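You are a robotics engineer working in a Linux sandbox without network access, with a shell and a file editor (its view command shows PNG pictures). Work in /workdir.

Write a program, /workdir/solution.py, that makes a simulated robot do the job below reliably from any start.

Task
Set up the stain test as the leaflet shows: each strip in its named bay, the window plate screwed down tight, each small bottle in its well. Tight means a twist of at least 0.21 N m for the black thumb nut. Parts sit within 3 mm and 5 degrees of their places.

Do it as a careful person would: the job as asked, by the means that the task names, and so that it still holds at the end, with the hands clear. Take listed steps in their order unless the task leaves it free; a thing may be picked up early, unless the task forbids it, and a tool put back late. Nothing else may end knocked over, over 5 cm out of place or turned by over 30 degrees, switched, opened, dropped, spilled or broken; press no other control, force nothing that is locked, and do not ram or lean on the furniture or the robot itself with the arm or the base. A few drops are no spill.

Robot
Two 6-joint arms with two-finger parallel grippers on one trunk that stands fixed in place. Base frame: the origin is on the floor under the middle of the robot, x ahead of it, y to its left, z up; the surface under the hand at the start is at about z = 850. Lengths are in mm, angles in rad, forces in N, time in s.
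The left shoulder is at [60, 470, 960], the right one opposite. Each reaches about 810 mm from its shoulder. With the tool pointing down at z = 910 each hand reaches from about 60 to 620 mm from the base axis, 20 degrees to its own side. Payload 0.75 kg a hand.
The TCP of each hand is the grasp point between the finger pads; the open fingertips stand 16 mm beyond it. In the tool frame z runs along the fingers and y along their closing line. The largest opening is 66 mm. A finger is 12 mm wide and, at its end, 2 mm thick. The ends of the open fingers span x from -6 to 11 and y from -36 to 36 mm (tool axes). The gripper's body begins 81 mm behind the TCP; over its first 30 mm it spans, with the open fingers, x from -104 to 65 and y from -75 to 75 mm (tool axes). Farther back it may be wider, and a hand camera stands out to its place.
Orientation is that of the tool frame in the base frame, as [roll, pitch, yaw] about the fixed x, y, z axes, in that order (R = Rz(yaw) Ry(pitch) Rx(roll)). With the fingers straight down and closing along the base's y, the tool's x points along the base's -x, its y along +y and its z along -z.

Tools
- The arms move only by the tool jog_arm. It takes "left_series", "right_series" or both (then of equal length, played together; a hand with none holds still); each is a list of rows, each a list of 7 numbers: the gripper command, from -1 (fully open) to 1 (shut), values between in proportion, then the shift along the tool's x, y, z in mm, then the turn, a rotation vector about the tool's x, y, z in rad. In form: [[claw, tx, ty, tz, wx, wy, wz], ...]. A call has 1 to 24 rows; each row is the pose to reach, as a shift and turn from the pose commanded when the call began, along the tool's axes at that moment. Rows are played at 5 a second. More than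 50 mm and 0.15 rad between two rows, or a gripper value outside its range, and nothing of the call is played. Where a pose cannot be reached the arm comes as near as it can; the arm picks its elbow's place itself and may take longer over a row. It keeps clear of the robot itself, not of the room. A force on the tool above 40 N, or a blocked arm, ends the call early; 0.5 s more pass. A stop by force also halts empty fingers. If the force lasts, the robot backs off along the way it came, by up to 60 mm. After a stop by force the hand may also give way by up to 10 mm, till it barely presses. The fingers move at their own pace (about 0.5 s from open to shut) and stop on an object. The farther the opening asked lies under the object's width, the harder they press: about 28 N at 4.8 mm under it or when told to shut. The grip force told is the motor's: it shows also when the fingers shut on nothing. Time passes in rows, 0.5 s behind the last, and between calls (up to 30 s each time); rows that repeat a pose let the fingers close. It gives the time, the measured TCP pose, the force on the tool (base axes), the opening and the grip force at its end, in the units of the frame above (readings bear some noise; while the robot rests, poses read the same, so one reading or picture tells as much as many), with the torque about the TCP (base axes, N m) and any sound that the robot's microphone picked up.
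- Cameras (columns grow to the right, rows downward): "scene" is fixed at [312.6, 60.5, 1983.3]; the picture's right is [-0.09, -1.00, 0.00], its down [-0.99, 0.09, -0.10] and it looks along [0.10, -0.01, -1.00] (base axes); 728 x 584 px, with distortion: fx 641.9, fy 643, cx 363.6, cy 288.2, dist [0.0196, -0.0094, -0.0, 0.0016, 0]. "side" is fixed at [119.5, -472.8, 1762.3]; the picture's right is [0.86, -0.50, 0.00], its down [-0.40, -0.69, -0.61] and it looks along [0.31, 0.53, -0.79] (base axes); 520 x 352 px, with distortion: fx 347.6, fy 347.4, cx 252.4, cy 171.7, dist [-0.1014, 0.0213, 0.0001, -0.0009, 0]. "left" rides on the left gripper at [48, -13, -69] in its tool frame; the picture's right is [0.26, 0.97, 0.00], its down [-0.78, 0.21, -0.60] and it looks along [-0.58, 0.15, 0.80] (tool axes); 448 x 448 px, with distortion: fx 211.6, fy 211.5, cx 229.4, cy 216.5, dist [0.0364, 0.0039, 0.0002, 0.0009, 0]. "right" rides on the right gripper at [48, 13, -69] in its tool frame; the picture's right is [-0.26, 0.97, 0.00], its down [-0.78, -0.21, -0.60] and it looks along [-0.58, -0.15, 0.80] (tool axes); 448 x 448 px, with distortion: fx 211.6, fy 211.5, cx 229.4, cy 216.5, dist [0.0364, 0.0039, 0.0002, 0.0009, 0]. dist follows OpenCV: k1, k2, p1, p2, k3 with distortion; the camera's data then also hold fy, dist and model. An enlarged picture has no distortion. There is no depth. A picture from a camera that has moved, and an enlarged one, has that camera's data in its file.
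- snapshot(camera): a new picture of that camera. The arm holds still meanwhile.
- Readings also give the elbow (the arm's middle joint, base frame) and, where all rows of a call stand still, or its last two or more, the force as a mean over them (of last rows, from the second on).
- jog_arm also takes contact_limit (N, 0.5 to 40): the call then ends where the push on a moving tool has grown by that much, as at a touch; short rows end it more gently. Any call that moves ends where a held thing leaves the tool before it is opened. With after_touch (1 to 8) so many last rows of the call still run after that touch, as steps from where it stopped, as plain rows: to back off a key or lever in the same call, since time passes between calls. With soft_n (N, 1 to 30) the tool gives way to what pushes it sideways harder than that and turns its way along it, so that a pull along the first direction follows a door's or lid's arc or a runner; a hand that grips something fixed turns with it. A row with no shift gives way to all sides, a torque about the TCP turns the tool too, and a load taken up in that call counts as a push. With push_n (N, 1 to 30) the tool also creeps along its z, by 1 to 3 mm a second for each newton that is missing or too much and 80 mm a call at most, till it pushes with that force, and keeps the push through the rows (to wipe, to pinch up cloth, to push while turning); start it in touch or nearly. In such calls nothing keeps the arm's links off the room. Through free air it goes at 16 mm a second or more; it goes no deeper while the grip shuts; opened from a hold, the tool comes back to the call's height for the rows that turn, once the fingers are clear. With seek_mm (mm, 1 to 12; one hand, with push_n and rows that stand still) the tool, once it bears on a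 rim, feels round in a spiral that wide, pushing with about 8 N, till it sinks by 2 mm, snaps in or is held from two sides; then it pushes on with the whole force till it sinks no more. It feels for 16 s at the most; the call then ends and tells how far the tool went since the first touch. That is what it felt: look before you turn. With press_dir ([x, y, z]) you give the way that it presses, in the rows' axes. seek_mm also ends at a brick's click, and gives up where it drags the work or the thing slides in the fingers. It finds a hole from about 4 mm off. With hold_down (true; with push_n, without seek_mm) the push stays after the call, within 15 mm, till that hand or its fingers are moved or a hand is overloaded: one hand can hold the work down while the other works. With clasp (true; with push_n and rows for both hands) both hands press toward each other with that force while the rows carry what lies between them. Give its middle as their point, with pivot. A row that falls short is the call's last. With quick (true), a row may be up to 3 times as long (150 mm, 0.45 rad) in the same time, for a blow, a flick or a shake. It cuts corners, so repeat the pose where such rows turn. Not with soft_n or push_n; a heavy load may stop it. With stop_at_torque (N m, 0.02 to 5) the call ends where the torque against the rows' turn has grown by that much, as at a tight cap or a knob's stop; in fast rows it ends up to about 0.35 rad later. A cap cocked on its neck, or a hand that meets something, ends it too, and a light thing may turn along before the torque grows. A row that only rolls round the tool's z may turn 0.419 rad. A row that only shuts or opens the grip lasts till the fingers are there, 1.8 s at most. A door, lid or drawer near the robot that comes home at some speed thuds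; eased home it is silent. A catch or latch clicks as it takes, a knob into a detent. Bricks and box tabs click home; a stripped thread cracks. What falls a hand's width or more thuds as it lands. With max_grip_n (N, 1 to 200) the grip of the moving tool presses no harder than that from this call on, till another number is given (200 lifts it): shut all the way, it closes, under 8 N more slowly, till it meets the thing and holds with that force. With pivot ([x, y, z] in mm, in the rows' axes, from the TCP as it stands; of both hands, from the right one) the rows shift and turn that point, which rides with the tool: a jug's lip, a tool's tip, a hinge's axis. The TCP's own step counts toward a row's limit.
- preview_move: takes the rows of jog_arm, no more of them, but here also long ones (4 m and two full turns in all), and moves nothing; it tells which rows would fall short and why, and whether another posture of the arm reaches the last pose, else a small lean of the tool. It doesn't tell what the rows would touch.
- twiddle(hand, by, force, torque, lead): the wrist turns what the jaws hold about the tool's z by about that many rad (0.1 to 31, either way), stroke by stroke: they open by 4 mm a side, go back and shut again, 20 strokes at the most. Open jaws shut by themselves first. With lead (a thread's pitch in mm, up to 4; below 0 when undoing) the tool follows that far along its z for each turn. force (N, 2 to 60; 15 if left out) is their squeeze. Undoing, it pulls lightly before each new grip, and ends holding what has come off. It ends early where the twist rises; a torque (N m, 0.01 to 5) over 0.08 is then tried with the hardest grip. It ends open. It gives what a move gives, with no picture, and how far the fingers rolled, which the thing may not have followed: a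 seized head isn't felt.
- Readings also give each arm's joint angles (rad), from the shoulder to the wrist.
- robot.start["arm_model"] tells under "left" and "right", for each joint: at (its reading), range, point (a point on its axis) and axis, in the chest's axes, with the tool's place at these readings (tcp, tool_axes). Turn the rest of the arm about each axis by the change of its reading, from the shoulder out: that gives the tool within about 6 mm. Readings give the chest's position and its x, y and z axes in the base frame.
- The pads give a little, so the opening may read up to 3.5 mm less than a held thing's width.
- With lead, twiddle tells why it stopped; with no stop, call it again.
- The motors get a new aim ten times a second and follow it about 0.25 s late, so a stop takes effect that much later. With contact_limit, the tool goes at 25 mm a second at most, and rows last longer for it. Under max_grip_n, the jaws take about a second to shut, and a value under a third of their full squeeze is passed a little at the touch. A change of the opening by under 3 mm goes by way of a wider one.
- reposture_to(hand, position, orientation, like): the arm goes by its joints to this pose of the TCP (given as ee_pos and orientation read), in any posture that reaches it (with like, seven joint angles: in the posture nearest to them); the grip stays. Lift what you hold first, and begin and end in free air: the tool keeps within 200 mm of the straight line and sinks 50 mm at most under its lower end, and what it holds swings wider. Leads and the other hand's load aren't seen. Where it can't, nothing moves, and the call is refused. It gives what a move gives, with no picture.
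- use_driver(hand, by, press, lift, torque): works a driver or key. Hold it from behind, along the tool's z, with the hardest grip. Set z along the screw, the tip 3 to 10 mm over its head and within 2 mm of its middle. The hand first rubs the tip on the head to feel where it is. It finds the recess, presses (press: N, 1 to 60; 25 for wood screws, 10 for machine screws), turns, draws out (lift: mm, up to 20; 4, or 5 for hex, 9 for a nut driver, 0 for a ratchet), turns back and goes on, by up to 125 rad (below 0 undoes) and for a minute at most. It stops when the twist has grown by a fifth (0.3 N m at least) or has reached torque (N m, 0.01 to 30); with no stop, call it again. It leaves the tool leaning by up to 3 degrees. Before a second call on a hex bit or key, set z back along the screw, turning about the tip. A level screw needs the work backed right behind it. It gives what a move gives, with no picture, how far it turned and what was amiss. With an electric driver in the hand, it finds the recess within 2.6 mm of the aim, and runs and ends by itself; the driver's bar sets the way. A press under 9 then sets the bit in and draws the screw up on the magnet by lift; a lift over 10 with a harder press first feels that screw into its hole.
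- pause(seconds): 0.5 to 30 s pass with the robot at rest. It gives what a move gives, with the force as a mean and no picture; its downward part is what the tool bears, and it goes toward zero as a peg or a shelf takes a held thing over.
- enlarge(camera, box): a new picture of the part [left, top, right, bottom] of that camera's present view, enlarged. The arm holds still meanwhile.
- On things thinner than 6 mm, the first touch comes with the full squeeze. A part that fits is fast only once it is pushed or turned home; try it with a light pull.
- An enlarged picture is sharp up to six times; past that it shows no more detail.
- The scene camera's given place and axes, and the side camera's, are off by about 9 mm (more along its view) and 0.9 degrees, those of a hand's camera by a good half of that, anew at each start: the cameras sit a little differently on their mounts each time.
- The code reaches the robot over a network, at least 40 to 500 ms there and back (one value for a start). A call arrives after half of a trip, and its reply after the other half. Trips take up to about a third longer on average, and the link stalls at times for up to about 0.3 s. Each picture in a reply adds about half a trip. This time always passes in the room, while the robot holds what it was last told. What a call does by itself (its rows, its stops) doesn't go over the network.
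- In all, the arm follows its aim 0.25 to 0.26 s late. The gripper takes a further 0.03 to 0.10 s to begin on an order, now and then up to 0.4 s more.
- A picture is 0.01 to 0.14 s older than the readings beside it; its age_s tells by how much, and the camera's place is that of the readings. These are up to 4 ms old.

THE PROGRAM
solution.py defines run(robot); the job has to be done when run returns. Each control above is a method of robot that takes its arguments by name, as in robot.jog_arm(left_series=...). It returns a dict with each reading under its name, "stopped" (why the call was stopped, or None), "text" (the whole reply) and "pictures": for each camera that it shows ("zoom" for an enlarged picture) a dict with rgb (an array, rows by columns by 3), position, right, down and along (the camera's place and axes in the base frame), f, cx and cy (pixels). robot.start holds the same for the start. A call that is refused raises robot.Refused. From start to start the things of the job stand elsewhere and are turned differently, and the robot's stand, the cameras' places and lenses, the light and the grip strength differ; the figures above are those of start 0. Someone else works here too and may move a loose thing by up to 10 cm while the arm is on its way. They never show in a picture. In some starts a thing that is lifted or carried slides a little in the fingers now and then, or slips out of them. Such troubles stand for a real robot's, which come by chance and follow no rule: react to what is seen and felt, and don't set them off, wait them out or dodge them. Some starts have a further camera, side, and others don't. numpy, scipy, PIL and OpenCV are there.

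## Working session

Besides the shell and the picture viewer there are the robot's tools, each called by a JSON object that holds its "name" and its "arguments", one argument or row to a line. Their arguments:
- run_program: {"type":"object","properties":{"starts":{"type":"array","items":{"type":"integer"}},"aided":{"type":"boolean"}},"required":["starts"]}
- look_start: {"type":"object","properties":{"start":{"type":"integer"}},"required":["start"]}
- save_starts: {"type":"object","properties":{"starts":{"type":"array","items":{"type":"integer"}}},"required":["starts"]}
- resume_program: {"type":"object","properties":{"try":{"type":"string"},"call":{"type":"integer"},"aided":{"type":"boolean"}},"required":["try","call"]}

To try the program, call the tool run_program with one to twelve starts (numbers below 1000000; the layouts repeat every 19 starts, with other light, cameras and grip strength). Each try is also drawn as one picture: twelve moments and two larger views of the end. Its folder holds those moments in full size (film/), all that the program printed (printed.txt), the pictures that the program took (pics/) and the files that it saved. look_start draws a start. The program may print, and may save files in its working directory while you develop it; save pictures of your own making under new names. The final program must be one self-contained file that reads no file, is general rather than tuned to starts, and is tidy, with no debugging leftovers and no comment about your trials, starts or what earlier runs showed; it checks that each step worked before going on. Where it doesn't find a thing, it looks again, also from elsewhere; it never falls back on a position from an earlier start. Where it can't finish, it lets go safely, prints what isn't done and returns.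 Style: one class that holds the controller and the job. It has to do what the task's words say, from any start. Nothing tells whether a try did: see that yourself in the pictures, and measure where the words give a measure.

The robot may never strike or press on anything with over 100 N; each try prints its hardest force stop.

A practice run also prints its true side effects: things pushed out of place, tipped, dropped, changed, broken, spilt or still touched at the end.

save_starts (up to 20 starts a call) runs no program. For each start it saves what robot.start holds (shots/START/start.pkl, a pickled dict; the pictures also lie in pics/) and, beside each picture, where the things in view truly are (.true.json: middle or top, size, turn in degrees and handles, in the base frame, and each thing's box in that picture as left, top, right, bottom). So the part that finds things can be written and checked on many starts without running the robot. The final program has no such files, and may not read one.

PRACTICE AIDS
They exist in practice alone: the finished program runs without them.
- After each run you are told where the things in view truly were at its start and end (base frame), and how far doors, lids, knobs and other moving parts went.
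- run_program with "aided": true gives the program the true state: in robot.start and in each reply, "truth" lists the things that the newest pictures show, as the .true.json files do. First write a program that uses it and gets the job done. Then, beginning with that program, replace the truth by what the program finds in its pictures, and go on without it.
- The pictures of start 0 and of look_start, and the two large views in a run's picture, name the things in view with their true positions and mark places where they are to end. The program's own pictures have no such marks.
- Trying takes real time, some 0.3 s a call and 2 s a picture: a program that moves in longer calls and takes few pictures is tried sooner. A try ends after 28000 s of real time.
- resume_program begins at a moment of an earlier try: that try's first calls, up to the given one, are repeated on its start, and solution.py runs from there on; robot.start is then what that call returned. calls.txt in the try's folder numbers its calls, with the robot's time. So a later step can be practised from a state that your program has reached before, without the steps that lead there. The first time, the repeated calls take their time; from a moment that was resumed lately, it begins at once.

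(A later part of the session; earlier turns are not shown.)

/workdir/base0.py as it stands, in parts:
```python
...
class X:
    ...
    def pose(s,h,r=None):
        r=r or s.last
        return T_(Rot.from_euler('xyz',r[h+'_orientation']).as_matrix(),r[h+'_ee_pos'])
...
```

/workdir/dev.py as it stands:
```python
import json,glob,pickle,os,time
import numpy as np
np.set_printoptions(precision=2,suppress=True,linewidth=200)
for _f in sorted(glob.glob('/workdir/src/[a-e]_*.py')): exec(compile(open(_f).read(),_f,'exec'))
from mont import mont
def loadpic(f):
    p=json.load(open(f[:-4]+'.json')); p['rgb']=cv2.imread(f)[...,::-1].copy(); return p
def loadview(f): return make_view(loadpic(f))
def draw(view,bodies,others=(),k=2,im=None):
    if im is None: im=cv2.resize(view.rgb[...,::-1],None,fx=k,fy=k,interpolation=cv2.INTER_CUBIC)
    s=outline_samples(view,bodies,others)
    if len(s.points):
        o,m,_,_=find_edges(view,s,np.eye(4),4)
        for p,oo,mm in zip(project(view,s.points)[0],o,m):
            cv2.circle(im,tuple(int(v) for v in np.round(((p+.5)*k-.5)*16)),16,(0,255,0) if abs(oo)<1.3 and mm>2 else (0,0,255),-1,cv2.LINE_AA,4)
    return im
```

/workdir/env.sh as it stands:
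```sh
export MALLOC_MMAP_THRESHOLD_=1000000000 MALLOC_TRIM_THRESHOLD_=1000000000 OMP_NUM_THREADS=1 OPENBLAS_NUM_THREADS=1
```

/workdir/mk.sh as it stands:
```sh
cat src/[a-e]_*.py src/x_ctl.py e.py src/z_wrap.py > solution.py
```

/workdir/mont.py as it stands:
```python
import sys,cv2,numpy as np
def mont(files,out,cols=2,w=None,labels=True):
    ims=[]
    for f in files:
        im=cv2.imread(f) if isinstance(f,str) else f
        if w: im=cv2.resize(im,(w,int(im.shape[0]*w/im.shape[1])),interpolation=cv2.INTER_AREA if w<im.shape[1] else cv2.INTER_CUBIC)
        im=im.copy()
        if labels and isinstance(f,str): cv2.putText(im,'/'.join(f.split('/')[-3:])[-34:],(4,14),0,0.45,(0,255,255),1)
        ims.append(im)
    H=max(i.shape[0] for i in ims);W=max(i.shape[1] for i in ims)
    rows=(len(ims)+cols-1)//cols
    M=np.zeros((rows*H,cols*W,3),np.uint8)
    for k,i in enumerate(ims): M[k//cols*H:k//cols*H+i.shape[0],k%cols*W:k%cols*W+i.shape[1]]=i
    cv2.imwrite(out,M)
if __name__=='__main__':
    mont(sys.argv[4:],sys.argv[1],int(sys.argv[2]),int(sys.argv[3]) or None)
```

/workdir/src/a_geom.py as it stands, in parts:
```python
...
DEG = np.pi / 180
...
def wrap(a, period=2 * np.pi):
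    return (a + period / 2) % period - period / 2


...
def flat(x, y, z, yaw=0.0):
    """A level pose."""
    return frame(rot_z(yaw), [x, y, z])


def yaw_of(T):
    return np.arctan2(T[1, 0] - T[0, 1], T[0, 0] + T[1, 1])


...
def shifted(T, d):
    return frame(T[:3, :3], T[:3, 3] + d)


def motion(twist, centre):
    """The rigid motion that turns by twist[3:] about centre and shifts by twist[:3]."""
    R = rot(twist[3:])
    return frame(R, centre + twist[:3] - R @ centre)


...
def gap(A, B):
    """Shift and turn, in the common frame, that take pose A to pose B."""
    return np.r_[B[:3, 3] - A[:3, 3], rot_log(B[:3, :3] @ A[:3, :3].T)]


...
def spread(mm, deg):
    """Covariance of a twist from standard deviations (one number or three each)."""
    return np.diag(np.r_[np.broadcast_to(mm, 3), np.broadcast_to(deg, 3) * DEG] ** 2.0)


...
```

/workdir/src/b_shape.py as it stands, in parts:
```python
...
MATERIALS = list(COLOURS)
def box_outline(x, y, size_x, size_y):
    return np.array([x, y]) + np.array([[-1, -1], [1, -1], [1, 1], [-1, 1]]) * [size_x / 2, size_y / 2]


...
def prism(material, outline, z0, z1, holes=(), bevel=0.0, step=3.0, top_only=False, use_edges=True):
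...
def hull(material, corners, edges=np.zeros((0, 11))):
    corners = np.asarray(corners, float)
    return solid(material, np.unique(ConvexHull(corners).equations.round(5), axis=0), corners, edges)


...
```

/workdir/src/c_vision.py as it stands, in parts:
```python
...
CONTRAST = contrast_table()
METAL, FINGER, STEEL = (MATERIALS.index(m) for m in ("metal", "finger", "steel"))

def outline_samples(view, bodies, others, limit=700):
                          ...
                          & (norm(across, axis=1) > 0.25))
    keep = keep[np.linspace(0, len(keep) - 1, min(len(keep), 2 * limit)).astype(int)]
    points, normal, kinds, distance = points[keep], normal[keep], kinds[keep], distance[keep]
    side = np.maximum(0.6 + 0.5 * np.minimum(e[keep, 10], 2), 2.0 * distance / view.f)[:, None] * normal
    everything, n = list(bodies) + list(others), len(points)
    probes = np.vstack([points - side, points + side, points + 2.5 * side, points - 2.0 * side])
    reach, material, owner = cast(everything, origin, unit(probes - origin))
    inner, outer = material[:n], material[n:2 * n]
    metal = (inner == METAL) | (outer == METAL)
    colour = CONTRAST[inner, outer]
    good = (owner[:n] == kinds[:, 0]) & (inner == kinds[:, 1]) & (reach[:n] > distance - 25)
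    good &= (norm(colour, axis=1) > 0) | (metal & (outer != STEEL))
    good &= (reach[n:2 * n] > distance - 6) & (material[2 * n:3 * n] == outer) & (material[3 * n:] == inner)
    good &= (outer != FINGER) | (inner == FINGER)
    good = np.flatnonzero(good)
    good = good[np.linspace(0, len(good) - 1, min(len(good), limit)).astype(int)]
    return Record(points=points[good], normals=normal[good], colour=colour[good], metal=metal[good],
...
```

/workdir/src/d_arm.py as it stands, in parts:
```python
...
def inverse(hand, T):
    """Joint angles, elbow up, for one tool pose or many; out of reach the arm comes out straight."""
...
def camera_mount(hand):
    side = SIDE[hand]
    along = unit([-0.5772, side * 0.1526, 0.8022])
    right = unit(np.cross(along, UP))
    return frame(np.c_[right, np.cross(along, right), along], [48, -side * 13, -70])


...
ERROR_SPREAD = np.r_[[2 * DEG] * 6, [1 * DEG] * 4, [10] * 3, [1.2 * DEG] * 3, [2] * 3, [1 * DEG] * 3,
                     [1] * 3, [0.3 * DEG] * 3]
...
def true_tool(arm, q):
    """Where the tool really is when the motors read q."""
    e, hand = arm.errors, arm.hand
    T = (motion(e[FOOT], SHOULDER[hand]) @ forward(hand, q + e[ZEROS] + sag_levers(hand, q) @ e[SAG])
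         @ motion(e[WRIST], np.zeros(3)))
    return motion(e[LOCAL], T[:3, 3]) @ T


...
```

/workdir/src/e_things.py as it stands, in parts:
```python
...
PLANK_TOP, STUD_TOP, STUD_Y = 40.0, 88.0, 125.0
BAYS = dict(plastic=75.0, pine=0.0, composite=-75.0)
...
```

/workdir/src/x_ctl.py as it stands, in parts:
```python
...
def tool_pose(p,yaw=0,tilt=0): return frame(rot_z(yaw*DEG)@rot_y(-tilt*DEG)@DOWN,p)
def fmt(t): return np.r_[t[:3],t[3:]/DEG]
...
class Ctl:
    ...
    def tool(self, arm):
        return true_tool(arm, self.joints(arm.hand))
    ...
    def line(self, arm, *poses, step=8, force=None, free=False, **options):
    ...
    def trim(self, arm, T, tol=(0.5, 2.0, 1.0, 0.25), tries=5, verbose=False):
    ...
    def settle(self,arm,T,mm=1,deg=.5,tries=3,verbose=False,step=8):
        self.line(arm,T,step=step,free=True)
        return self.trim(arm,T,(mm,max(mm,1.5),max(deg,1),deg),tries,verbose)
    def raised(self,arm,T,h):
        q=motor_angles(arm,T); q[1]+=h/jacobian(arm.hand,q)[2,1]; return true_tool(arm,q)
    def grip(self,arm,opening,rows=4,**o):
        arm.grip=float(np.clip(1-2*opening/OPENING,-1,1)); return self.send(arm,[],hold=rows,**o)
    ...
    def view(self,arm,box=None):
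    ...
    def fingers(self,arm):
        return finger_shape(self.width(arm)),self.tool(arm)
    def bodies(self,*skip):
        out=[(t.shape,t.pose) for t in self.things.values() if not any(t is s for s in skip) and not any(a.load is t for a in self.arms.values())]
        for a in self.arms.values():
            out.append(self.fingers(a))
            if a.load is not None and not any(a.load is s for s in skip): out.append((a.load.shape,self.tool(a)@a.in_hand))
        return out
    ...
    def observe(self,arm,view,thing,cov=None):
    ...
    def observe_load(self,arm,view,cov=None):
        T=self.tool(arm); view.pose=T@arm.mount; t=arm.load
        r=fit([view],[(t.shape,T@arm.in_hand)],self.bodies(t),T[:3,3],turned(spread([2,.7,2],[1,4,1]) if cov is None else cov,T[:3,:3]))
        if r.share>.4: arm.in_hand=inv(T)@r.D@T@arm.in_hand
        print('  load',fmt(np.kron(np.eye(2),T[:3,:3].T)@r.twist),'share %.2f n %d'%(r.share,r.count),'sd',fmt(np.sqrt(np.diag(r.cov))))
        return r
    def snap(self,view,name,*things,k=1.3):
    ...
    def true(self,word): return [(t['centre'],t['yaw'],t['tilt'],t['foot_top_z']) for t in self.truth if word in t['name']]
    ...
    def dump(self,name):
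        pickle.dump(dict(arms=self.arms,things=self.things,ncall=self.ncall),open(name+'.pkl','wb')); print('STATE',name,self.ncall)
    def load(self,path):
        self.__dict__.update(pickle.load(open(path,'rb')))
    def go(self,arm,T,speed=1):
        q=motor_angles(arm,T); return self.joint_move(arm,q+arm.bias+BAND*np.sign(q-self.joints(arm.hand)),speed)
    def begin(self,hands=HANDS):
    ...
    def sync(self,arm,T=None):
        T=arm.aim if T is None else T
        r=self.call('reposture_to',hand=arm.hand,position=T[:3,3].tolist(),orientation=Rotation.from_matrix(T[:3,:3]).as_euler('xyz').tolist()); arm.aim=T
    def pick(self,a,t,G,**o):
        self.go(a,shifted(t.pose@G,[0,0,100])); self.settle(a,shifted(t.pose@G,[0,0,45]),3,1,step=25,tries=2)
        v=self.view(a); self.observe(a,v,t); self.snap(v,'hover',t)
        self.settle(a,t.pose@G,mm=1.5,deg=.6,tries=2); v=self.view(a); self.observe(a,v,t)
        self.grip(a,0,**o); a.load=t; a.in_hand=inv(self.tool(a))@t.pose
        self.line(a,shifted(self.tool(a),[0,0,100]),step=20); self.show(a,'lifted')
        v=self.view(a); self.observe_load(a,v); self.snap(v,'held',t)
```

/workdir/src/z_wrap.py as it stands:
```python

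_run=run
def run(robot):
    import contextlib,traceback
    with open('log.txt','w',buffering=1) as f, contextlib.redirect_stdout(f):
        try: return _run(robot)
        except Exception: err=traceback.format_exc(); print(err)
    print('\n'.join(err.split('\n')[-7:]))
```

```bash
cd /workdir && cat runs/010_*/out.txt; grep trim runs/010_start8/log.txt | head -16
```

```text
direct 3 [-1.  -0.   0.6 -0.2 -0.1 -0.2] 905.0 [ 0.6 -0.7 -1.   0.1 -0.1 -0.1] 904.0 [-0.  -0.7 -1.8  0.  -0.  -0. ] ([510.0, 115.0, 903.0], -90.0, 0) ([510.0, 40.0, 894.0], -90.0)
corner 2 [-1.7 -1.1  4.4 -4.2  2.   0.5] 906.0 [-1.1 -1.4  2.  -0.7  0.2  0.2] 903.0 [-0.7 -1.1  1.2 -0.5  0.3  0.3] ([510.0, 115.0, 903.0], -90.0, 0) ([510.0, 40.0, 894.0], -90.0)
direct 5 [ 0.7  0.1  9.1 -0.5 -0.9  0.3] 909.0 [-0.6 -3.4  3.6 -0.5 -0.2  0.2] 904.0 [-0.8 -3.3  2.1 -0.8  0.1  0.1] ([510.0, 115.0, 904.0], -90.0, 0) ([510.0, 40.0, 894.0], -90.0)
corner 0 [-1.2 -2.2  5.7 -4.3  1.5  0.2] 906.0 [-1.1 -2.2  2.8 -0.7 -0.   0.2] 904.0 [-1.1 -2.   2.7 -0.8  0.1  0.3] ([510.0, 115.0, 904.0], -90.0, 0) ([510.0, 40.0, 894.0], -90.0)
direct 0 [ 0.1  0.1  8.7 -0.5 -0.6 -0. ] 909.0 [-0.4 -2.3  3.3 -0.4 -0.2  0.1] 904.0 [-0.1 -2.5  2.9 -0.7 -0.2  0.3] ([510.0, 115.0, 904.0], -90.0, 1) ([510.0, 40.0, 894.0], -90.0)
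corner 0 [-1.7 -2.3  5.9 -4.2  1.9 -0.1] 908.0 [-0.9 -3.3  2.9 -0.9  0.2 -0.2] 904.0 [-0.9 -3.3  2.9 -0.9  0.2 -0.2] ([510.0, 115.0, 904.0], -91.0, 1) ([510.0, 40.0, 894.0], -90.0)
direct 2 [ 0.7 -0.4  8.1 -0.4 -0.7 -0. ] 909.0 [ 0.2 -1.5  6.5 -0.3 -0.6 -0.1] 908.0 [-0.3 -2.4  2.8 -0.8 -0.2  0.4] ([510.0, 115.0, 905.0], -90.0, 2) ([510.0, 40.0, 894.0], -90.0)
corner 0 [-3.  -2.5  7.5 -4.2  1.8  0.1] 908.0 [-1.  -3.   6.1 -1.1 -0.1 -0.2] 907.0 [-1.7 -2.6  4.7 -0.8  0.1 -0.1] ([509.0, 115.0, 906.0], -91.0, 4) ([510.0, 40.0, 894.0], -90.0)
direct 3 [-2.1 -2.5  4.  -0.3 -0.1  0. ] 907.0 [-0.1 -2.2  2.9 -0.5 -0.3  1. ] 905.0 [ 0.3 -2.5  3.5 -0.8 -0.2  1.1] ([510.0, 115.0, 905.0], -90.0, 2) ([510.0, 40.0, 894.0], -90.0)
corner 1 [-3.1 -2.1  6.  -4.   2.   0.1] 908.0 [-1.1 -2.6  2.1 -0.9  0.2  0.1] 905.0 [-1.  -2.7  2.5 -0.8  0.3  0.2] ([510.0, 115.0, 905.0], -91.0, 1) ([510.0, 40.0, 894.0], -90.0)
direct 2 [ 0.4 -1.2  6.5 -0.5 -0.5 -0. ] 909.0 [ 0.8 -3.   3.6 -0.7 -0.3  0.3] 906.0 [ 0.1 -3.3  2.7 -1.  -0.1  0.4] ([511.0, 115.0, 905.0], -90.0, 1) ([510.0, 40.0, 894.0], -90.0)
corner 2 [-2.3 -2.2  6.1 -4.3  2.   0.1] 908.0 [-1.4 -2.   4.3 -0.7  0.3 -0.1] 907.0 [-1.  -2.4  3.5 -0.8  0.3 -0.1] ([509.0, 115.0, 906.0], -91.0, 4) ([510.0, 40.0, 894.0], -90.0)
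direct 5 [-0.6  0.2  0.2  0.1 -0.  -0. ] 903.0 [-0.5 -0.6 -0.1  0.2 -0.1 -0. ] 903.0 [ 0.1 -0.3 -0.2  0.  -0.2 -0.1] ([461.0, 64.0, 903.0], -90.0, 0) ([460.0, -10.0, 894.0], -90.0)
corner 0 [-1.4 -2.4  7.1 -4.1  1.5 -0.1] 909.0 [ 0.   0.2  1.1 -0.3  0.1 -0.2] 904.0 [-0.3  0.2  0.4  0.1  0.1 -0.2] ([460.0, 65.0, 903.0], -90.0, 0) ([460.0, -10.0, 894.0], -90.0)
direct 0 [-0.2  0.1 -1.2  0.1 -0.   0.1] 904.0 [ 0.  -0.8 -1.   0.2 -0.2  0. ] 904.0 [-0.1 -1.1 -1.1  0.1 -0.2 -0. ] ([461.0, 64.0, 903.0], -90.0, 0) ([460.0, -10.0, 894.0], -90.0)
corner 2 [-2.4 -3.1  4.3 -4.2  1.9 -0.4] 910.0 [ 0.2  0.1 -1.8 -0.2  0.4 -0.5] 903.0 [ 0.4  0.3 -2.3 -0.1  0.3 -0.5] ([461.0, 65.0, 903.0], -90.0, 0) ([460.0, -10.0, 894.0], -90.0)
direct 5 [-0.6  0.7 -1.   0.1 -0.1 -0. ] 904.0 [ 1.2 -0.2 -1.5  0.1  0.   0.1] 904.0 [ 1.  -0.  -2.3 -0.1 -0.1  0.1] ([461.0, 64.0, 903.0], -90.0, 0) ([460.0, -10.0, 894.0], -90.0)
corner 1 [-0.9 -3.1  4.3 -4.2  1.7 -0.4] 909.0 [ 1.2  0.3 -1.1 -0.3  0.  -0.3] 904.0 [ 1.2 -0.2 -1.1 -0.2  0.1 -0.2] ([461.0, 65.0, 904.0], -90.0, 0) ([460.0, -10.0, 894.0], -90.0)
direct 5 [ 0.2 -1.6  3.9 -0.3 -0.3  0.2] 909.0 [ 1.3 -3.4  3.2 -0.6 -0.5  0.1] 909.0 [ 1.5 -3.6  3.4 -0.8 -0.6  0.2] ([461.0, 62.0, 909.0], -90.0, 1) ([460.0, -10.0, 894.0], -90.0)
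corner 0 [-2.1 -0.6  3.4 -3.7  2.1  0.1] 909.0 [ 0.8  0.6 -0.6 -0.3  0.1 -0.2] 905.0 [ 0.6  0.7 -2.5  0.1  0.1 -0.2] ([461.0, 65.0, 903.0], -90.0, 0) ([460.0, -10.0, 894.0], -90.0)
direct 1 [-0.4  0.5 -0.3  0.  -0.2 -0. ] 904.0 [-0.1 -0.5 -1.  -0.1  0.3  0.2] 903.0 [-0.6 -1.  -0.9  0.   0.2  0.2] ([460.0, 64.0, 903.0], -90.0, 0) ([460.0, -10.0, 894.0], -90.0)
corner 2 [-3.1 -2.   4.6 -3.9  2.   0.1] 909.0 [ 0.6  0.4 -0.7 -0.   0.1 -0.2] 904.0 [ 0.1 -0.  -2.3  0.2  0.1 -0.2] ([461.0, 65.0, 903.0], -90.0, 0) ([460.0, -10.0, 894.0], -90.0)
direct 2 [ 1.  -0.9  1.3 -0.  -0.2  0.3] 906.0 [ 0.4 -0.9  0.2  0.1  0.1  0.1] 906.0 [ 0.3 -0.8 -2.5  0.2  0.2  0.1] ([460.0, 64.0, 903.0], -90.0, 0) ([460.0, -10.0, 894.0], -90.0)
corner 1 [-1.8 -1.4  1.5 -3.8  1.9  0.1] 907.0 [-0.2 -0.1 -1.4 -0.3  0.1 -0.2] 904.0 [-0.3 -0.1 -1.4 -0.3  0.2 -0.2] ([461.0, 66.0, 903.0], -90.0, 0) ([460.0, -10.0, 894.0], -90.0)
   trim [ 1.23 -0.6   4.39 -0.34 -0.15  0.04] lead [  3. -50.  -4.   3.  -4.  -6.] [  0. -30.  -5.   3.  -4.  -6.]
   trim [ 0.24  0.45  0.38  0.06  0.16 -0.26] lead [  4. -51.  -5.   3.  -7.  -1.] [  1. -32.  -2.   3.  -4.  -4.]
   trim [-0.02  0.75  0.32  0.15  0.23 -0.25] lead [  4. -51.  -5.   3.  -5.   2.] [  1. -32.  -2.   3.  -4.  -1.]
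   trim [-0.86 -0.02 -0.83  0.21  0.31 -0.25] lead [  2. -49.  -5.   3.  -0.   3.] [  1. -32.  -2.   3.  -3.   1.]
   trim [-0.64 -0.28 -1.91  0.17  0.31 -0.1 ] lead [ -3. -47.  -5.   3.  -1.   3.] [  0. -32.  -2.   3.  -3.   2.]
   trim [ 0.27  0.39 -2.18  0.13  0.28  0.  ] lead [ -1. -47.  -4.   3.  -3.   3.] [  0. -32.  -2.   3.  -3.   2.]
   trim [-0.18 -0.2   0.   -0.13  0.17  0.13] lead [  1. -49.  -3.  -1.  -1.   1.] [ -1. -30.  -8.   2.   0.   1.]
   trim [ 0.19 -0.5  -1.32  0.04 -0.08  0.19] lead [ -5. -51.  -0.   7.  -7.  -6.] [ -2. -33.  -5.   5.  -4.  -4.]
   trim [ 1.04 -0.62 -1.58 -0.28  0.14 -0.06] lead [  3. -55.   9.  -3. -12.   7.] [  0. -37.   5.   0.  -9.   5.]
   trim [ 1.04 -0.62 -1.58 -0.28  0.14 -0.06] lead [  4. -55.   9.  -3. -16.   8.] [  1. -37.   5.  -1. -13.   6.]
   trim [ 0.34  0.1  -1.69 -0.04  0.38 -0.05] lead [  4. -54.   7.  -4. -13.   9.] [  2. -37.   5.  -2. -12.   8.]
   trim [ 0.88 -0.95 -0.    0.14 -0.22 -0.11] lead [ -2. -49.  -3.   6.   1.  -5.] [  1. -32.  -5.   3.   1.  -4.]
   trim [ 1.15 -1.23  0.06  0.09 -0.26 -0.11] lead [ -2. -48.  -5.   7.  -5.  -5.] [  1. -32.  -5.   5.  -2.  -4.]
   trim [-0.03  0.24 -3.53  0.28  0.31 -0.01] lead [  0. -48.   6.   3. -12.  -5.] [  1. -32.  -3.   2.  -8.  -4.]
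   trim [-0.59  0.88  0.73  0.27  0.3   0.05] lead [  0. -14.   1.   3.  -2.  -5.] [  1. -33.  -3.   2.  -3.  -4.]
   trim [ 0.39 -0.76  2.61 -0.26 -0.04  0.02] lead [  0. -16.  -1.   1.  -3.  -5.] [  1. -33.  -3.   2.  -4.  -4.]
```

```bash
cd /workdir && grep -v trim runs/010_start0/log.txt | cut -c1-150| head -24; ls runs/010_start0/pics | head -30; rm -f v/a.png; python3 mont.py v/a.png 3 448 runs/010_start0/d*.png $(ls runs/010_start0/pics/*left.png | sed -n '8,11p')
```

```text
mount left [ 1.62 -8.84 -6.13 -0.02  0.1   0.05] 0.98
mount right [ 6.18 -2.38 -2.52  0.02 -0.26 -0.62] 0.67
  see plank [ 6.19 -0.64  4.76 -0.5  -0.62  1.43] share 0.99 n 482 sd [0.55 0.38 0.88 0.41 0.47 0.22]
  see plank [-0.71  1.4  -1.13  0.21 -0.07  0.24] share 0.93 n 454 sd [0.41 0.17 0.34 0.14 0.33 0.13]
  see plank [-1.17 -2.17  0.35 -0.17 -0.01  0.03] share 0.97 n 361 sd [0.44 0.13 0.43 0.17 0.34 0.14]
  see plastic [-1.39  0.04 -2.29 -0.22 -0.08 -0.18] share 0.97 n 94 sd [0.16 0.18 0.26 0.52 0.43 0.17]
  see plastic [ 0.2   0.31 -0.24  0.07  0.05 -0.  ] share 0.91 n 92 sd [0.1  0.12 0.12 0.39 0.31 0.12]
lifted #17 t29 tcp [579.65 422.25 971.08] F [-0.3, 0.2, -7.9] M [-0.09, -0.26, 0.01] w 49.2 27.9 lead [  2. -47. -16.   0.   5. -10.]
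  load [-0.44 -0.09 -0.21  0.13 -0.07  0.16] share 0.67 n 61 sd [0.16 0.14 0.15 0.58 0.59 0.15]
  see plank [-0.21 -0.01  0.09  0.07 -0.16  0.12] share 0.86 n 121 sd [0.35 0.11 0.3  0.12 0.29 0.12]
  load [ 0.51 -0.13 -1.15 -0.13 -1.59  0.2 ] share 0.45 n 31 sd [0.2  0.28 0.25 0.89 0.34 0.35]
  see plank [ 0.68 -0.26  0.46 -0.01 -0.09 -0.01] share 0.94 n 125 sd [0.28 0.11 0.25 0.1  0.24 0.1 ]
  load [-0.76 -1.49 -2.57  0.25  0.77 -1.03] share 0.45 n 33 sd [0.17 0.26 0.23 0.87 0.32 0.28]
  see plank [-0.24  0.59 -0.5   0.03 -0.01  0.02] share 0.84 n 113 sd [0.29 0.11 0.24 0.1  0.21 0.11]
  load [ 0.16 -0.69 -1.68  0.35  0.96 -0.63] share 0.41 n 29 sd [0.16 0.25 0.2  0.88 0.28 0.3 ]
  see plank [-0.19 -0.61  0.11 -0.04 -0.03 -0.04] share 0.81 n 86 sd [0.57 0.17 0.26 0.1  0.21 0.16]
  load [ 0.1  -0.23 -0.16  0.02  2.33 -0.22] share 0.38 n 26 sd [0.17 0.22 0.2  0.91 0.27 0.27]
  see plank [-0.13  0.06  0.1   0.02 -0.01 -0.04] share 0.80 n 86 sd [0.58 0.17 0.24 0.1  0.21 0.16]
  load [ 0.15 -0.12  0.19  0.04  2.39 -0.19] share 0.37 n 25 sd [0.17 0.24 0.23 0.93 0.31 0.29]
  see plank [-0.03 -0.11  0.06 -0.01 -0.01  0.02] share 0.96 n 107 sd [0.36 0.11 0.24 0.09 0.19 0.12]
  load [-0.37  0.07 -0.13  0.1   0.57  0.71] share 0.37 n 23 sd [0.14 0.32 0.4  0.93 0.68 0.31]
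  see plank [-0.11  0.28 -0.11  0.03  0.01 -0.01] share 0.87 n 92 sd [0.56 0.16 0.22 0.1  0.19 0.16]
  load [-0.35  0.18 -0.58 -0.22  0.3   0.25] share 0.38 n 31 sd [0.25 0.25 0.6  0.97 0.86 0.32]
  see plank [-0.3   0.23 -0.48 -0.01  0.04 -0.04] share 0.80 n 90 sd [0.6  0.21 0.29 0.1  0.19 0.16]
000_left.json
000_left.png
000_right.json
000_right.png
000_scene.json
000_scene.png
000_side.json
000_side.png
005_left.json
005_left.png
007_left.json
007_left.png
010_left.json
010_left.png
016_left.json
016_left.png
018_left.json
018_left.png
022_left.json
022_left.png
027_left.json
027_left.png
039_left.json
039_left.png
050_left.json
050_left.png
065_left.json
065_left.png
074_left.json
074_left.png
```

View /workdir/v/a.png

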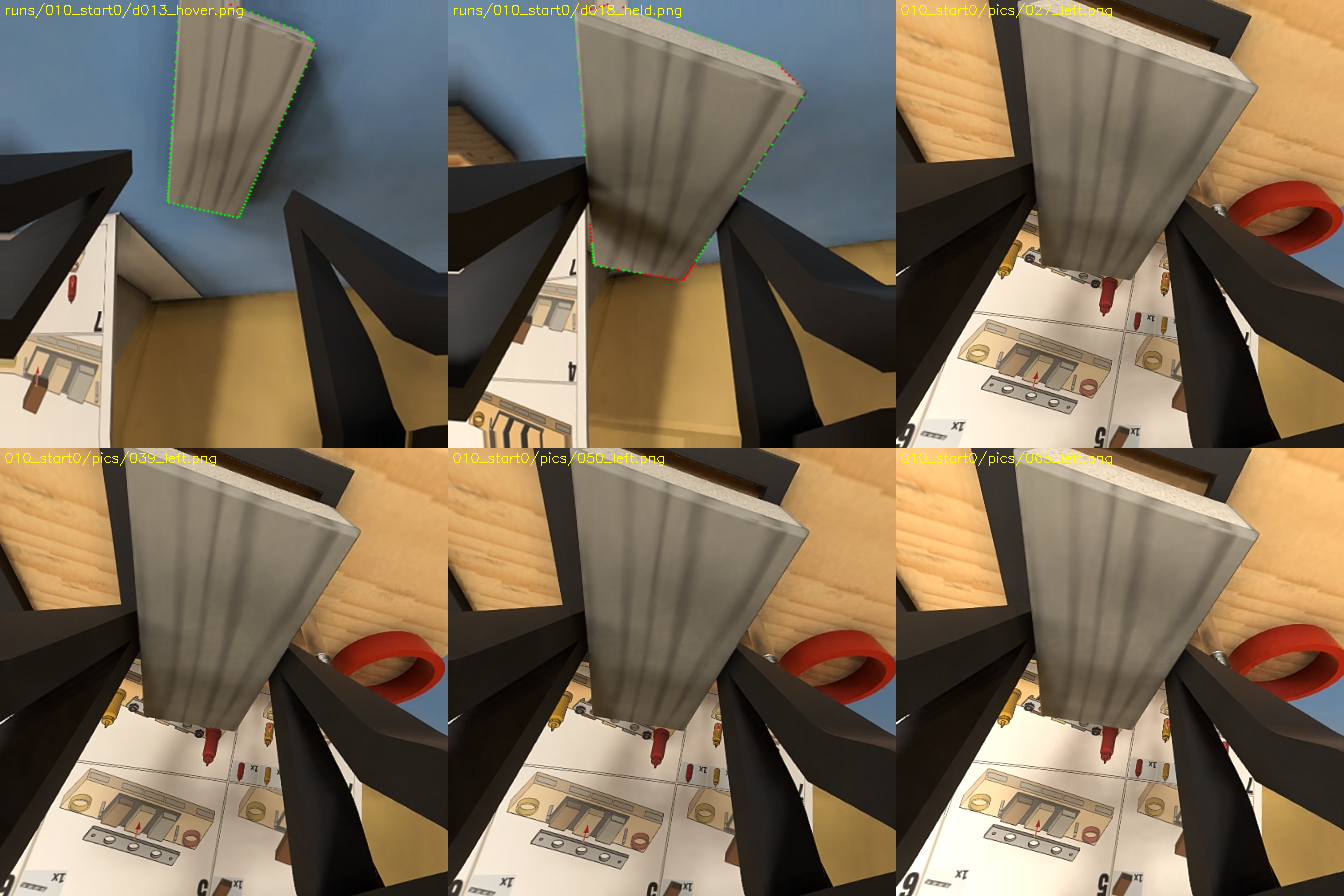

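```bash
cd /workdir && python3 - <<'E'
s=open('src/c_vision.py').read()
s=s.replace('''METAL, FINGER, STEEL = (MATERIALS.index(m) for m in ("metal", "finger", "steel"))''','''METAL, FINGER, STEEL, PAPER = (MATERIALS.index(m) for m in ("metal", "finger", "steel", "paper"))''')
s=s.replace("metal = (inner == METAL) | (outer == METAL)","metal = (inner == METAL) | (outer == METAL) | (inner == PAPER) | (outer == PAPER)")
open('src/c_vision.py','w').write(s)
s=open('src/x_ctl.py').read()
s=s.replace("spread([2,.7,2],[1,4,1])","spread([1,.15,1],[.15,2,.15])")
s=s.replace("        for a in self.arms.values():\n            out.append(self.fingers(a))","""        out.append(([hull('paper',[[x,y,z] for x,z in((100,0),(300,265),(300,0)) for y in(-290,290)]),prism('paper',box_outline(400,0,200,3000),0,1000,use_edges=False)],self.things['plank'].pose))
        for a in self.arms.values():
            out.append(self.fingers(a))""")
s=s.replace("""self.grip(a,0,**o); a.load=t; a.in_hand=inv(self.tool(a))@t.pose
""","""self.grip(a,0,**o); a.load=t; H=inv(self.tool(a))@t.pose; N=inv(G); d=gap(N,H); a.in_hand=motion(d*[1,0,1,0,1,0],N[:3,3])@N; print('grip off',fmt(d))
""")
s+='''
    def drop(self,a,h=50,opening=66):
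        t=a.load; self.grip(a,opening); t.pose=self.tool(a)@a.in_hand; a.load=None
        self.line(a,shifted(self.tool(a),[0,0,h]),step=15)
    def over(self,a,local,h=25):
        P=self.things['plank']
        self.go(a,shifted(P.pose@local@inv(a.in_hand),[0,0,h+50]))
        self.settle(a,shifted(P.pose@local@inv(a.in_hand),[0,0,h]),2,.5,tries=1)
        v=self.view(a); self.observe(a,v,P,spread([.5,.5,.01],[.01,.01,.2])); self.observe_load(a,v); self.snap(v,'over',a.load,P)
        return P.pose@local
    def seat(self,a,name):
        G=self.over(a,flat(0,BAYS[name],41)); H=inv(a.in_hand)
        tip=motion(np.r_[0,0,0,-4*DEG,2*DEG,0],np.array([50,25,0.]))
        T=self.raised(a,G@flat(-2.5,-2.5,1)@tip@H,10); self.line(a,T,free=True); self.trim(a,T,(1,2,1,.4))
        self.line(a,G@flat(-2.5,-2.5,1)@tip@H,force=[0,0,-2],step=3)
        self.line(a,G@flat(4,4,1)@tip@H,G@flat(4,4,0)@H,G@flat(1,1,0)@H,force=[0,0,-2.5],step=1.5)
        self.line(a,G@H,force=[0,0,-5],step=1.5,hold=3)
        print(name,'miss',fmt(gap(G,self.tool(a)@a.in_hand)),self.true(name)); self.drop(a); print(self.true(name))
'''
open('src/x_ctl.py','w').write(s)
E
cat > e.py <<'E'
def run(robot):
    c=Ctl(robot); c.begin(); a=c.arms['left']; P=c.things['plank']; c.sync(a); c.sync(c.arms['right'])
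    for name,tilt in(('plastic',5),('pine',20),('composite',38)):
        t=c.things[name]
        if abs(wrap(yaw_of(t.pose)))>np.pi/2: t.pose=t.pose@flat(0,0,0,np.pi)
        c.go(a,tool_pose([350,300,1030],0,tilt))
        c.pick(a,t,tool_pose([0,0,15],0,tilt)@flat(-4.8,0,-10)); c.seat(a,name); t.pose=P.pose@flat(0,BAYS[name],41)
    c.go(a,tool_pose([350,150,1030],-60,15)); t=c.things['plate']
    c.pick(a,t,tool_pose([0,0,-3],-90,15)@flat(-4.8,0,-16))
    c.go(a,shifted(c.tool(a),[50,50,30]))
    G=c.over(a,flat(0,0,STUD_TOP),20); H=inv(a.in_hand); c.dump('plate')
    miss=lambda tag: print(tag,fmt(gap(G,c.tool(a)@a.in_hand)).round(1),c.true('window'),c.true('plank')[0][:2])
    T=c.raised(a,G@H,8); c.line(a,T,free=True); c.trim(a,T,(.5,2,.7,.15),verbose=True); miss('trimmed')
    v=c.view(a); c.observe(a,v,P); c.observe_load(a,v); c.snap(v,'near',t,P); H=inv(a.in_hand); miss('seen')
    c.line(a,shifted(G,[0,0,-3])@H,force=[0,0,-1.5],step=3); miss('down')
    c.line(a,*[G@flat(r*np.cos(s),r*np.sin(s),-6,np.sin(s*1.7)*.01)@H for s,r in zip(np.arange(19)*1.05,np.r_[np.linspace(1.5,4.5,18),0])],force=[0,0,-2],step=20); miss('wiggled')
    c.line(a,shifted(G,[0,0,-17])@H,force=[0,0,-2],step=2); miss('low')
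    v=c.view(a); c.observe(a,v,P); c.observe_load(a,v); c.snap(v,'low',t,P)
    c.drop(a); miss('dropped'); t.pose=P.pose@flat(0,0,66)
    v=c.view(a); c.observe(a,v,P); c.observe(a,v,t); c.snap(v,'done',t,P)
    c.go(a,tool_pose([250,260,1100],-45))
    a=c.arms['right']; t=max((c.things['nut0'],c.things['nut1']),key=lambda t:t.pose[0,3])
    t.pose=t.pose@flat(0,0,0,-36*DEG*round((yaw_of(t.pose)-45*DEG)/(36*DEG)))
    c.go(a,shifted(t.pose@tool_pose([0,0,0],18),[0,0,230]))
    c.pick(a,t,tool_pose([0,0,4],0,0)@flat(-4.8,0,-16))
    c.go(a,shifted(c.tool(a),[0,20,70]))
    G=c.over(a,flat(0,-STUD_Y,STUD_TOP,45*DEG),20); c.dump('nut')
E
sh mk.sh
```

```text
(no output)
```

{"name": "run_program", "arguments": {
  "starts": [12],
  "aided": true
}}

```text
start 12: the program ran to its end; ended at 236 s after 126 calls; force stops 0; side effects: stain nut0 is still touched; picture: runs/011_start12/film.png
truly, at the start (base frame, mm): plastic test strip middle [317.0, 462.0, 862.0], turned -77.0 degrees; pine test strip middle [558.0, 422.0, 862.0], turned -105.0 degrees; composite test strip middle [319.0, 331.0, 862.0], turned -78.0 degrees; window plate middle [310.0, -19.0, 868.0], turned -92.0 degrees; small ketchup bottle middle [322.0, -210.0, 920.0], turned 148.0 degrees; small mustard bottle middle [378.0, -329.0, 920.0], turned 96.0 degrees; black thumb nut middle [424.0, -258.0, 859.0], turned -75.0 degrees; black thumb nut middle [291.0, -297.0, 859.0], turned -50.0 degrees; plate rest middle [310.0, -19.0, 857.0], turned -92.0 degrees; stain test plank middle [460.0, 40.0, 894.0], turned -90.0 degrees; stain test leaflet middle [653.0, 13.0, 983.0], turned -92.0 degrees
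truly, at the end (base frame, mm): plastic test strip middle [459.0, 115.0, 903.0], turned -90.0 degrees; pine test strip middle [460.0, 39.0, 903.0], turned -90.0 degrees; composite test strip middle [460.0, -36.0, 906.0], turned -89.0 degrees; window plate middle [460.0, 39.0, 923.0], turned -90.0 degrees; small ketchup bottle middle [322.0, -210.0, 920.0], turned 148.0 degrees; small mustard bottle middle [378.0, -329.0, 920.0], turned 96.0 degrees; black thumb nut middle [462.0, -83.0, 968.0], turned -63.0 degrees; black thumb nut middle [291.0, -297.0, 859.0], turned -50.0 degrees; stain test plank middle [460.0, 40.0, 894.0], turned -90.0 degrees; plate rest middle [309.0, -19.0, 857.0], turned -92.0 degrees; stain test leaflet middle [653.0, 13.0, 983.0], turned -92.0 degrees
```

```bash
cd /workdir && cut -c1-170 runs/011_*/log.txt | sed 's/ sd \[.*//' | tail -n +9; rm -f v/a.png; python3 mont.py v/a.png 4 380 $(ls runs/011_*/d*.png | tail -12)
```

```text
  see plastic [ 0.32 -0.64 -0.77  0.02 -0.4   0.06] share 1.00 n 99
  see plastic [-0.14 -0.25  0.05 -0.04 -0.21 -0.09] share 1.00 n 101
grip off [-1.36  0.85 -0.06 -0.08 -0.13 -0.02]
lifted #26 t50 tcp [318.05 459.13 973.56] F [1.3, -3.5, -11.2] M [0.28, -0.25, 0.0] w 49.1 24.6 lead [  7. -33. -13.   4.  -0.   6.]
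  load [0.52 0.   0.62 0.   0.05 0.01] share 0.96 n 81
  see plank [-0.27 -0.85  0.61 -0.07 -0.02  0.03] share 0.93 n 184
  load [ 0.11  0.01  0.05 -0.01 -0.2  -0.04] share 0.94 n 66
plastic miss [-0.36  1.24 -1.9   0.01  0.14 -0.14] [([459.0, 115.0, 903.0], -90.0, 0, [891.0, 916.0])]
[([459.0, 116.0, 903.0], -90.0, 0, [891.0, 916.0])]
  see pine [-1.13  0.16 -1.56 -0.1   0.06  0.02] share 0.94 n 93
  see pine [ 0.04 -0.22 -0.28 -0.1   0.04  0.01] share 0.89 n 93
grip off [0.22 0.44 1.59 0.01 0.34 0.18]
lifted #48 t93 tcp [556.37 421.41 972.16] F [0.3, -0.4, -8.2] M [-0.08, -0.25, 0.01] w 49.2 25.0 lead [  4. -46. -18.   1.   1.  -5.]
  load [-0.43 -0.02 -0.23  0.   -0.27 -0.01] share 0.85 n 75
  see plank [ 0.55  0.52  0.26  0.02 -0.16  0.13] share 0.83 n 146
  load [ 0.72  0.04 -0.47  0.02  0.13  0.05] share 0.88 n 69
pine miss [ 0.13 -0.58  2.66 -0.62  0.33 -0.11] [([460.0, 39.0, 903.0], -90.0, 0, [891.0, 916.0])]
[([460.0, 39.0, 903.0], -90.0, 0, [891.0, 916.0])]
  see composite [-0.65 -0.48 -0.81  0.1  -0.32  0.19] share 1.00 n 86
  see composite [1.08 0.44 0.39 0.   0.09 0.08] share 0.88 n 78
grip off [-0.72  2.23  0.02  0.27  1.09  0.18]
lifted #71 t135 tcp [297.   329.69 971.27] F [0.7, -0.7, -9.3] M [-0.05, -0.12, -0.13] w 49.6 25.1 lead [  14.    2. -100.  -59.   82.   95.]
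  load [ 0.06  0.04 -0.45  0.04 -0.21  0.05] share 0.85 n 63
  see plank [ 0.42  0.02 -0.33  0.24  0.01 -0.25] share 0.89 n 112
  load [ 0.08  0.03 -0.02  0.02  0.05  0.05] share 0.92 n 63
composite miss [ 0.63 -1.34  2.97 -1.32  0.49  1.06] [([460.0, -36.0, 909.0], -89.0, 2, [895.0, 922.0])]
[([460.0, -36.0, 906.0], -89.0, 7, [891.0, 922.0])]
  see plate [-0.76  1.1  -1.89  0.19 -0.11  0.61] share 0.96 n 201
  see plate [-0.51 -0.08 -0.79  0.02  0.01 -0.15] share 0.92 n 202
grip off [-1.44 -0.29 -3.5  -0.81 -1.16  0.2 ]
lifted #96 t182 tcp [303.17 -10.64 968.25] F [0.2, -0.9, -10.1] M [-0.22, -0.07, 0.01] w 49.7 24.9 lead [  10.    5. -136.  -21.  106.  -10.]
  load [-0.07  0.1   2.74 -0.01  0.03 -0.  ] share 0.87 n 185
  see plank [-0.71  0.76  0.55  0.11  0.13 -0.05] share 0.96 n 68
  load [-0.16 -0.01  0.07  0.02 -0.04  0.06] share 0.84 n 154
STATE plate 102
   trim [ 0.28 -0.05 -1.48  0.63  0.15 -0.04] lead [   0.   82. -197.   -3.  134.  -32.] [   3.   59. -188.   -7.  130.  -30.]
trimmed [-0.  -0.3  9.5 -1.2 -0.7  0. ] [([459.0, 40.0, 953.0], -90.0, 2, [946.0, 961.0])] ([460.0, 40.0, 894.0], -90.0)
  see plank [-0.07 -0.04 -0.25  0.01  0.05  0.01] share 0.87 n 70
  load [-0.07 -0.02 -0.03  0.01  0.02  0.01] share 0.89 n 169
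seen [-0.1 -0.3  9.8 -1.2 -0.8  0. ] [([459.0, 40.0, 953.0], -90.0, 2, [946.0, 961.0])] ([460.0, 40.0, 894.0], -90.0)
down [ 1.2  0.4 -9.4  0.4  0.3 -0. ] [([460.0, 41.0, 933.0], -90.0, 0, [928.0, 939.0])] ([460.0, 40.0, 894.0], -90.0)
wiggled [  1.8  -0.9 -15.5   1.    0.5   0. ] [([461.0, 39.0, 928.0], -90.0, 0, [924.0, 932.0])] ([460.0, 40.0, 894.0], -90.0)
low [  2.2  -1.3 -15.4   0.3   0.4   0.1] [([461.0, 39.0, 928.0], -90.0, 0, [924.0, 932.0])] ([460.0, 40.0, 894.0], -90.0)
  see plank [ 0.84  0.18  0.34 -0.02  0.11  0.03] share 0.88 n 58
  load [ 0.45 -0.07 -0.2   0.02 -0.36  0.02] share 0.91 n 175
dropped [-3.   3.2 22.7  0.6  0.9 -0.1] [([460.0, 39.0, 923.0], -90.0, 2, [915.0, 931.0])] ([460.0, 40.0, 894.0], -90.0)
  see plank [-0.32  0.37 -0.53  0.07  0.08 -0.04] share 0.88 n 154
  see plate [ 0.35 -0.76  0.34 -0.03  0.03  0.05] share 0.77 n 153
  see nut0 [-1.75  0.87 -0.9   0.1   0.12  0.18] share 0.86 n 55
  see nut0 [-0.53  0.66  0.03 -0.05 -0.05 -0.06] share 0.77 n 46
grip off [-0.84  1.64 -1.7   0.13 -0.29  0.01]
lifted #120 t226 tcp [ 427.13 -256.28  968.91] F [0.3, 0.9, -6.0] M [0.13, -0.29, 0.01] w 29.9 24.8 lead [ -2. -37. -13.   0.   5.   1.]
  load [ 0.38 -0.01  0.66  0.    0.68  0.  ] share 0.74 n 26
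  see plank [-7.74 -3.09 -1.27 -0.04  0.39  0.21] share 0.42 n 119
  load [ 0.2  -0.03  1.57  0.    0.84  0.  ] share 0.74 n 25
STATE nut 126
```

View /workdir/v/a.png

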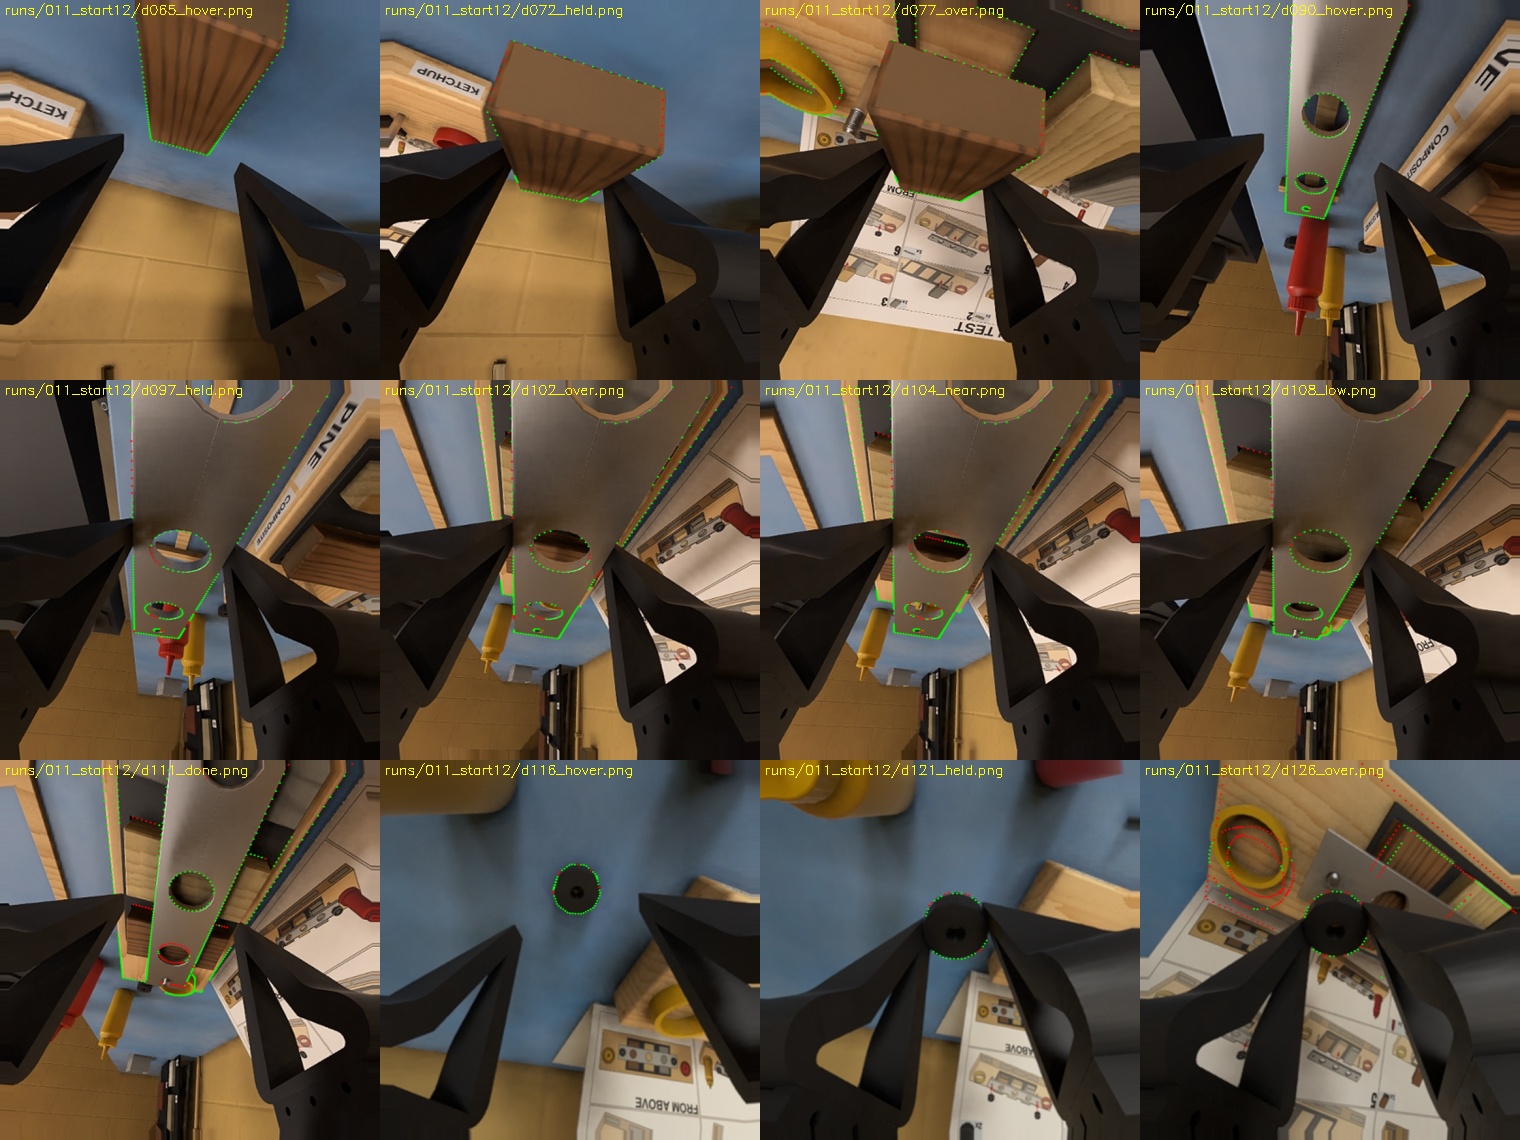

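```bash
cd /workdir && head -8 runs/011_*/log.txt; sed -n '58,72p;120,128p' runs/011_*/calls.txt | cut -c1-220; . ./env.sh; python3 - <<'E'
from dev import *
S=pickle.load(open('runs/011_start12/nut.pkl','rb'));a=S['arms']['right'];print(S['things']['plank'].pose, a.errors/ERROR_SPREAD,a.bias)
f=sorted(glob.glob('runs/011_start12/pics/*right.png'))[-1];v=loadview(f);print(json.load(open(f[:-4]+'.json')))
q=inverse('right',v.pose@inv(camera_mount('right')));print((q-a.seen_at)*1000, true_tool(a,a.seen_at)[:3,3], true_tool(a,q)[:3,3],a.in_hand)
E
```

```text
mount left [-5.99 -6.66  5.54  0.21  0.17  0.13] 0.92
mount right [-1.28  0.71 -1.07 -0.25  0.01 -0.4 ] 0.86
  see plank [-6.78 -3.76  1.44 -1.04  1.4   0.19] share 1.00 n 514 sd [0.51 0.38 0.65 0.32 0.53 0.19]
  see plank [ 2.73  1.38  1.28 -0.03 -0.34  0.27] share 0.94 n 431 sd [0.43 0.18 0.39 0.17 0.33 0.14]
  see plank [-1.12 -0.5  -1.23  0.04  0.03  0.06] share 0.95 n 373 sd [0.42 0.14 0.41 0.17 0.34 0.14]
  see plank [-12.44  -7.59  -8.17  -3.1    0.05   6.11] share 0.97 n 541 sd [0.55 0.38 0.62 0.3  0.54 0.2 ]
  see plank [ 1.66 -0.67  0.39  0.05  0.07  0.09] share 0.94 n 428 sd [0.44 0.18 0.43 0.17 0.35 0.14]
  see plank [ 0.36  0.38  0.54 -0.07 -0.08 -0.08] share 0.93 n 385 sd [0.43 0.14 0.43 0.17 0.37 0.14]
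58 113.2 s jog_arm
59 115.2 s jog_arm
60 120.0 s jog_arm
61 121.9 s jog_arm
62 123.3 s jog_arm
63 124.5 s jog_arm
64 125.6 s jog_arm
65 125.8 s snapshot
66 128.0 s jog_arm
67 129.2 s jog_arm
68 130.3 s jog_arm
69 130.6 s snapshot
70 132.5 s jog_arm
71 134.8 s jog_arm
72 135.0 s snapshot
120 225.7 s jog_arm
121 225.9 s snapshot
122 228.1 s jog_arm
123 232.0 s jog_arm
124 234.2 s jog_arm
125 235.3 s jog_arm
126 235.5 s snapshot
[[  1.     0.    -0.   459.95]
 [ -0.     1.    -0.    39.99]
 [  0.     0.     1.   850.  ]
 [  0.     0.     0.     1.  ]] [-0.17 -0.01 -0.18  0.58 -0.65  2.37 -0.01  0.07  0.06  0.   -0.78  0.03 -0.25 -0.15 -0.07 -0.1  -0.2   0.28  0.07 -0.05 -0.29  1.19  0.02 -0.04 -0.    0.01  0.01 -0.  ] [-0.   -0.05  0.02 -0.   -0.02  0.  ]
{'position': [427.7, -112.9, 1049.0], 'right': [-0.5875, 0.809, -0.0217], 'down': [0.6566, 0.4921, 0.5716], 'along': [0.473, 0.3216, -0.8203], 'f': 211.6, 'cx': 229.4, 'cy': 216.5, 'fy': 211.5, 'dist': [0.0364, 0.0039, 0.0002, 0.0009, 0], 'model': 'radial', 'age_s': 0.036}
[ -1.4   16.29 -53.6    0.23  20.68   1.35] [461.86 -83.03 970.38] [463.28 -82.7  976.21] [[-1.   -0.   -0.02  5.03]
 [-0.    1.    0.   -0.04]
 [ 0.02  0.   -1.   20.42]
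 [ 0.    0.    0.    1.  ]]
```

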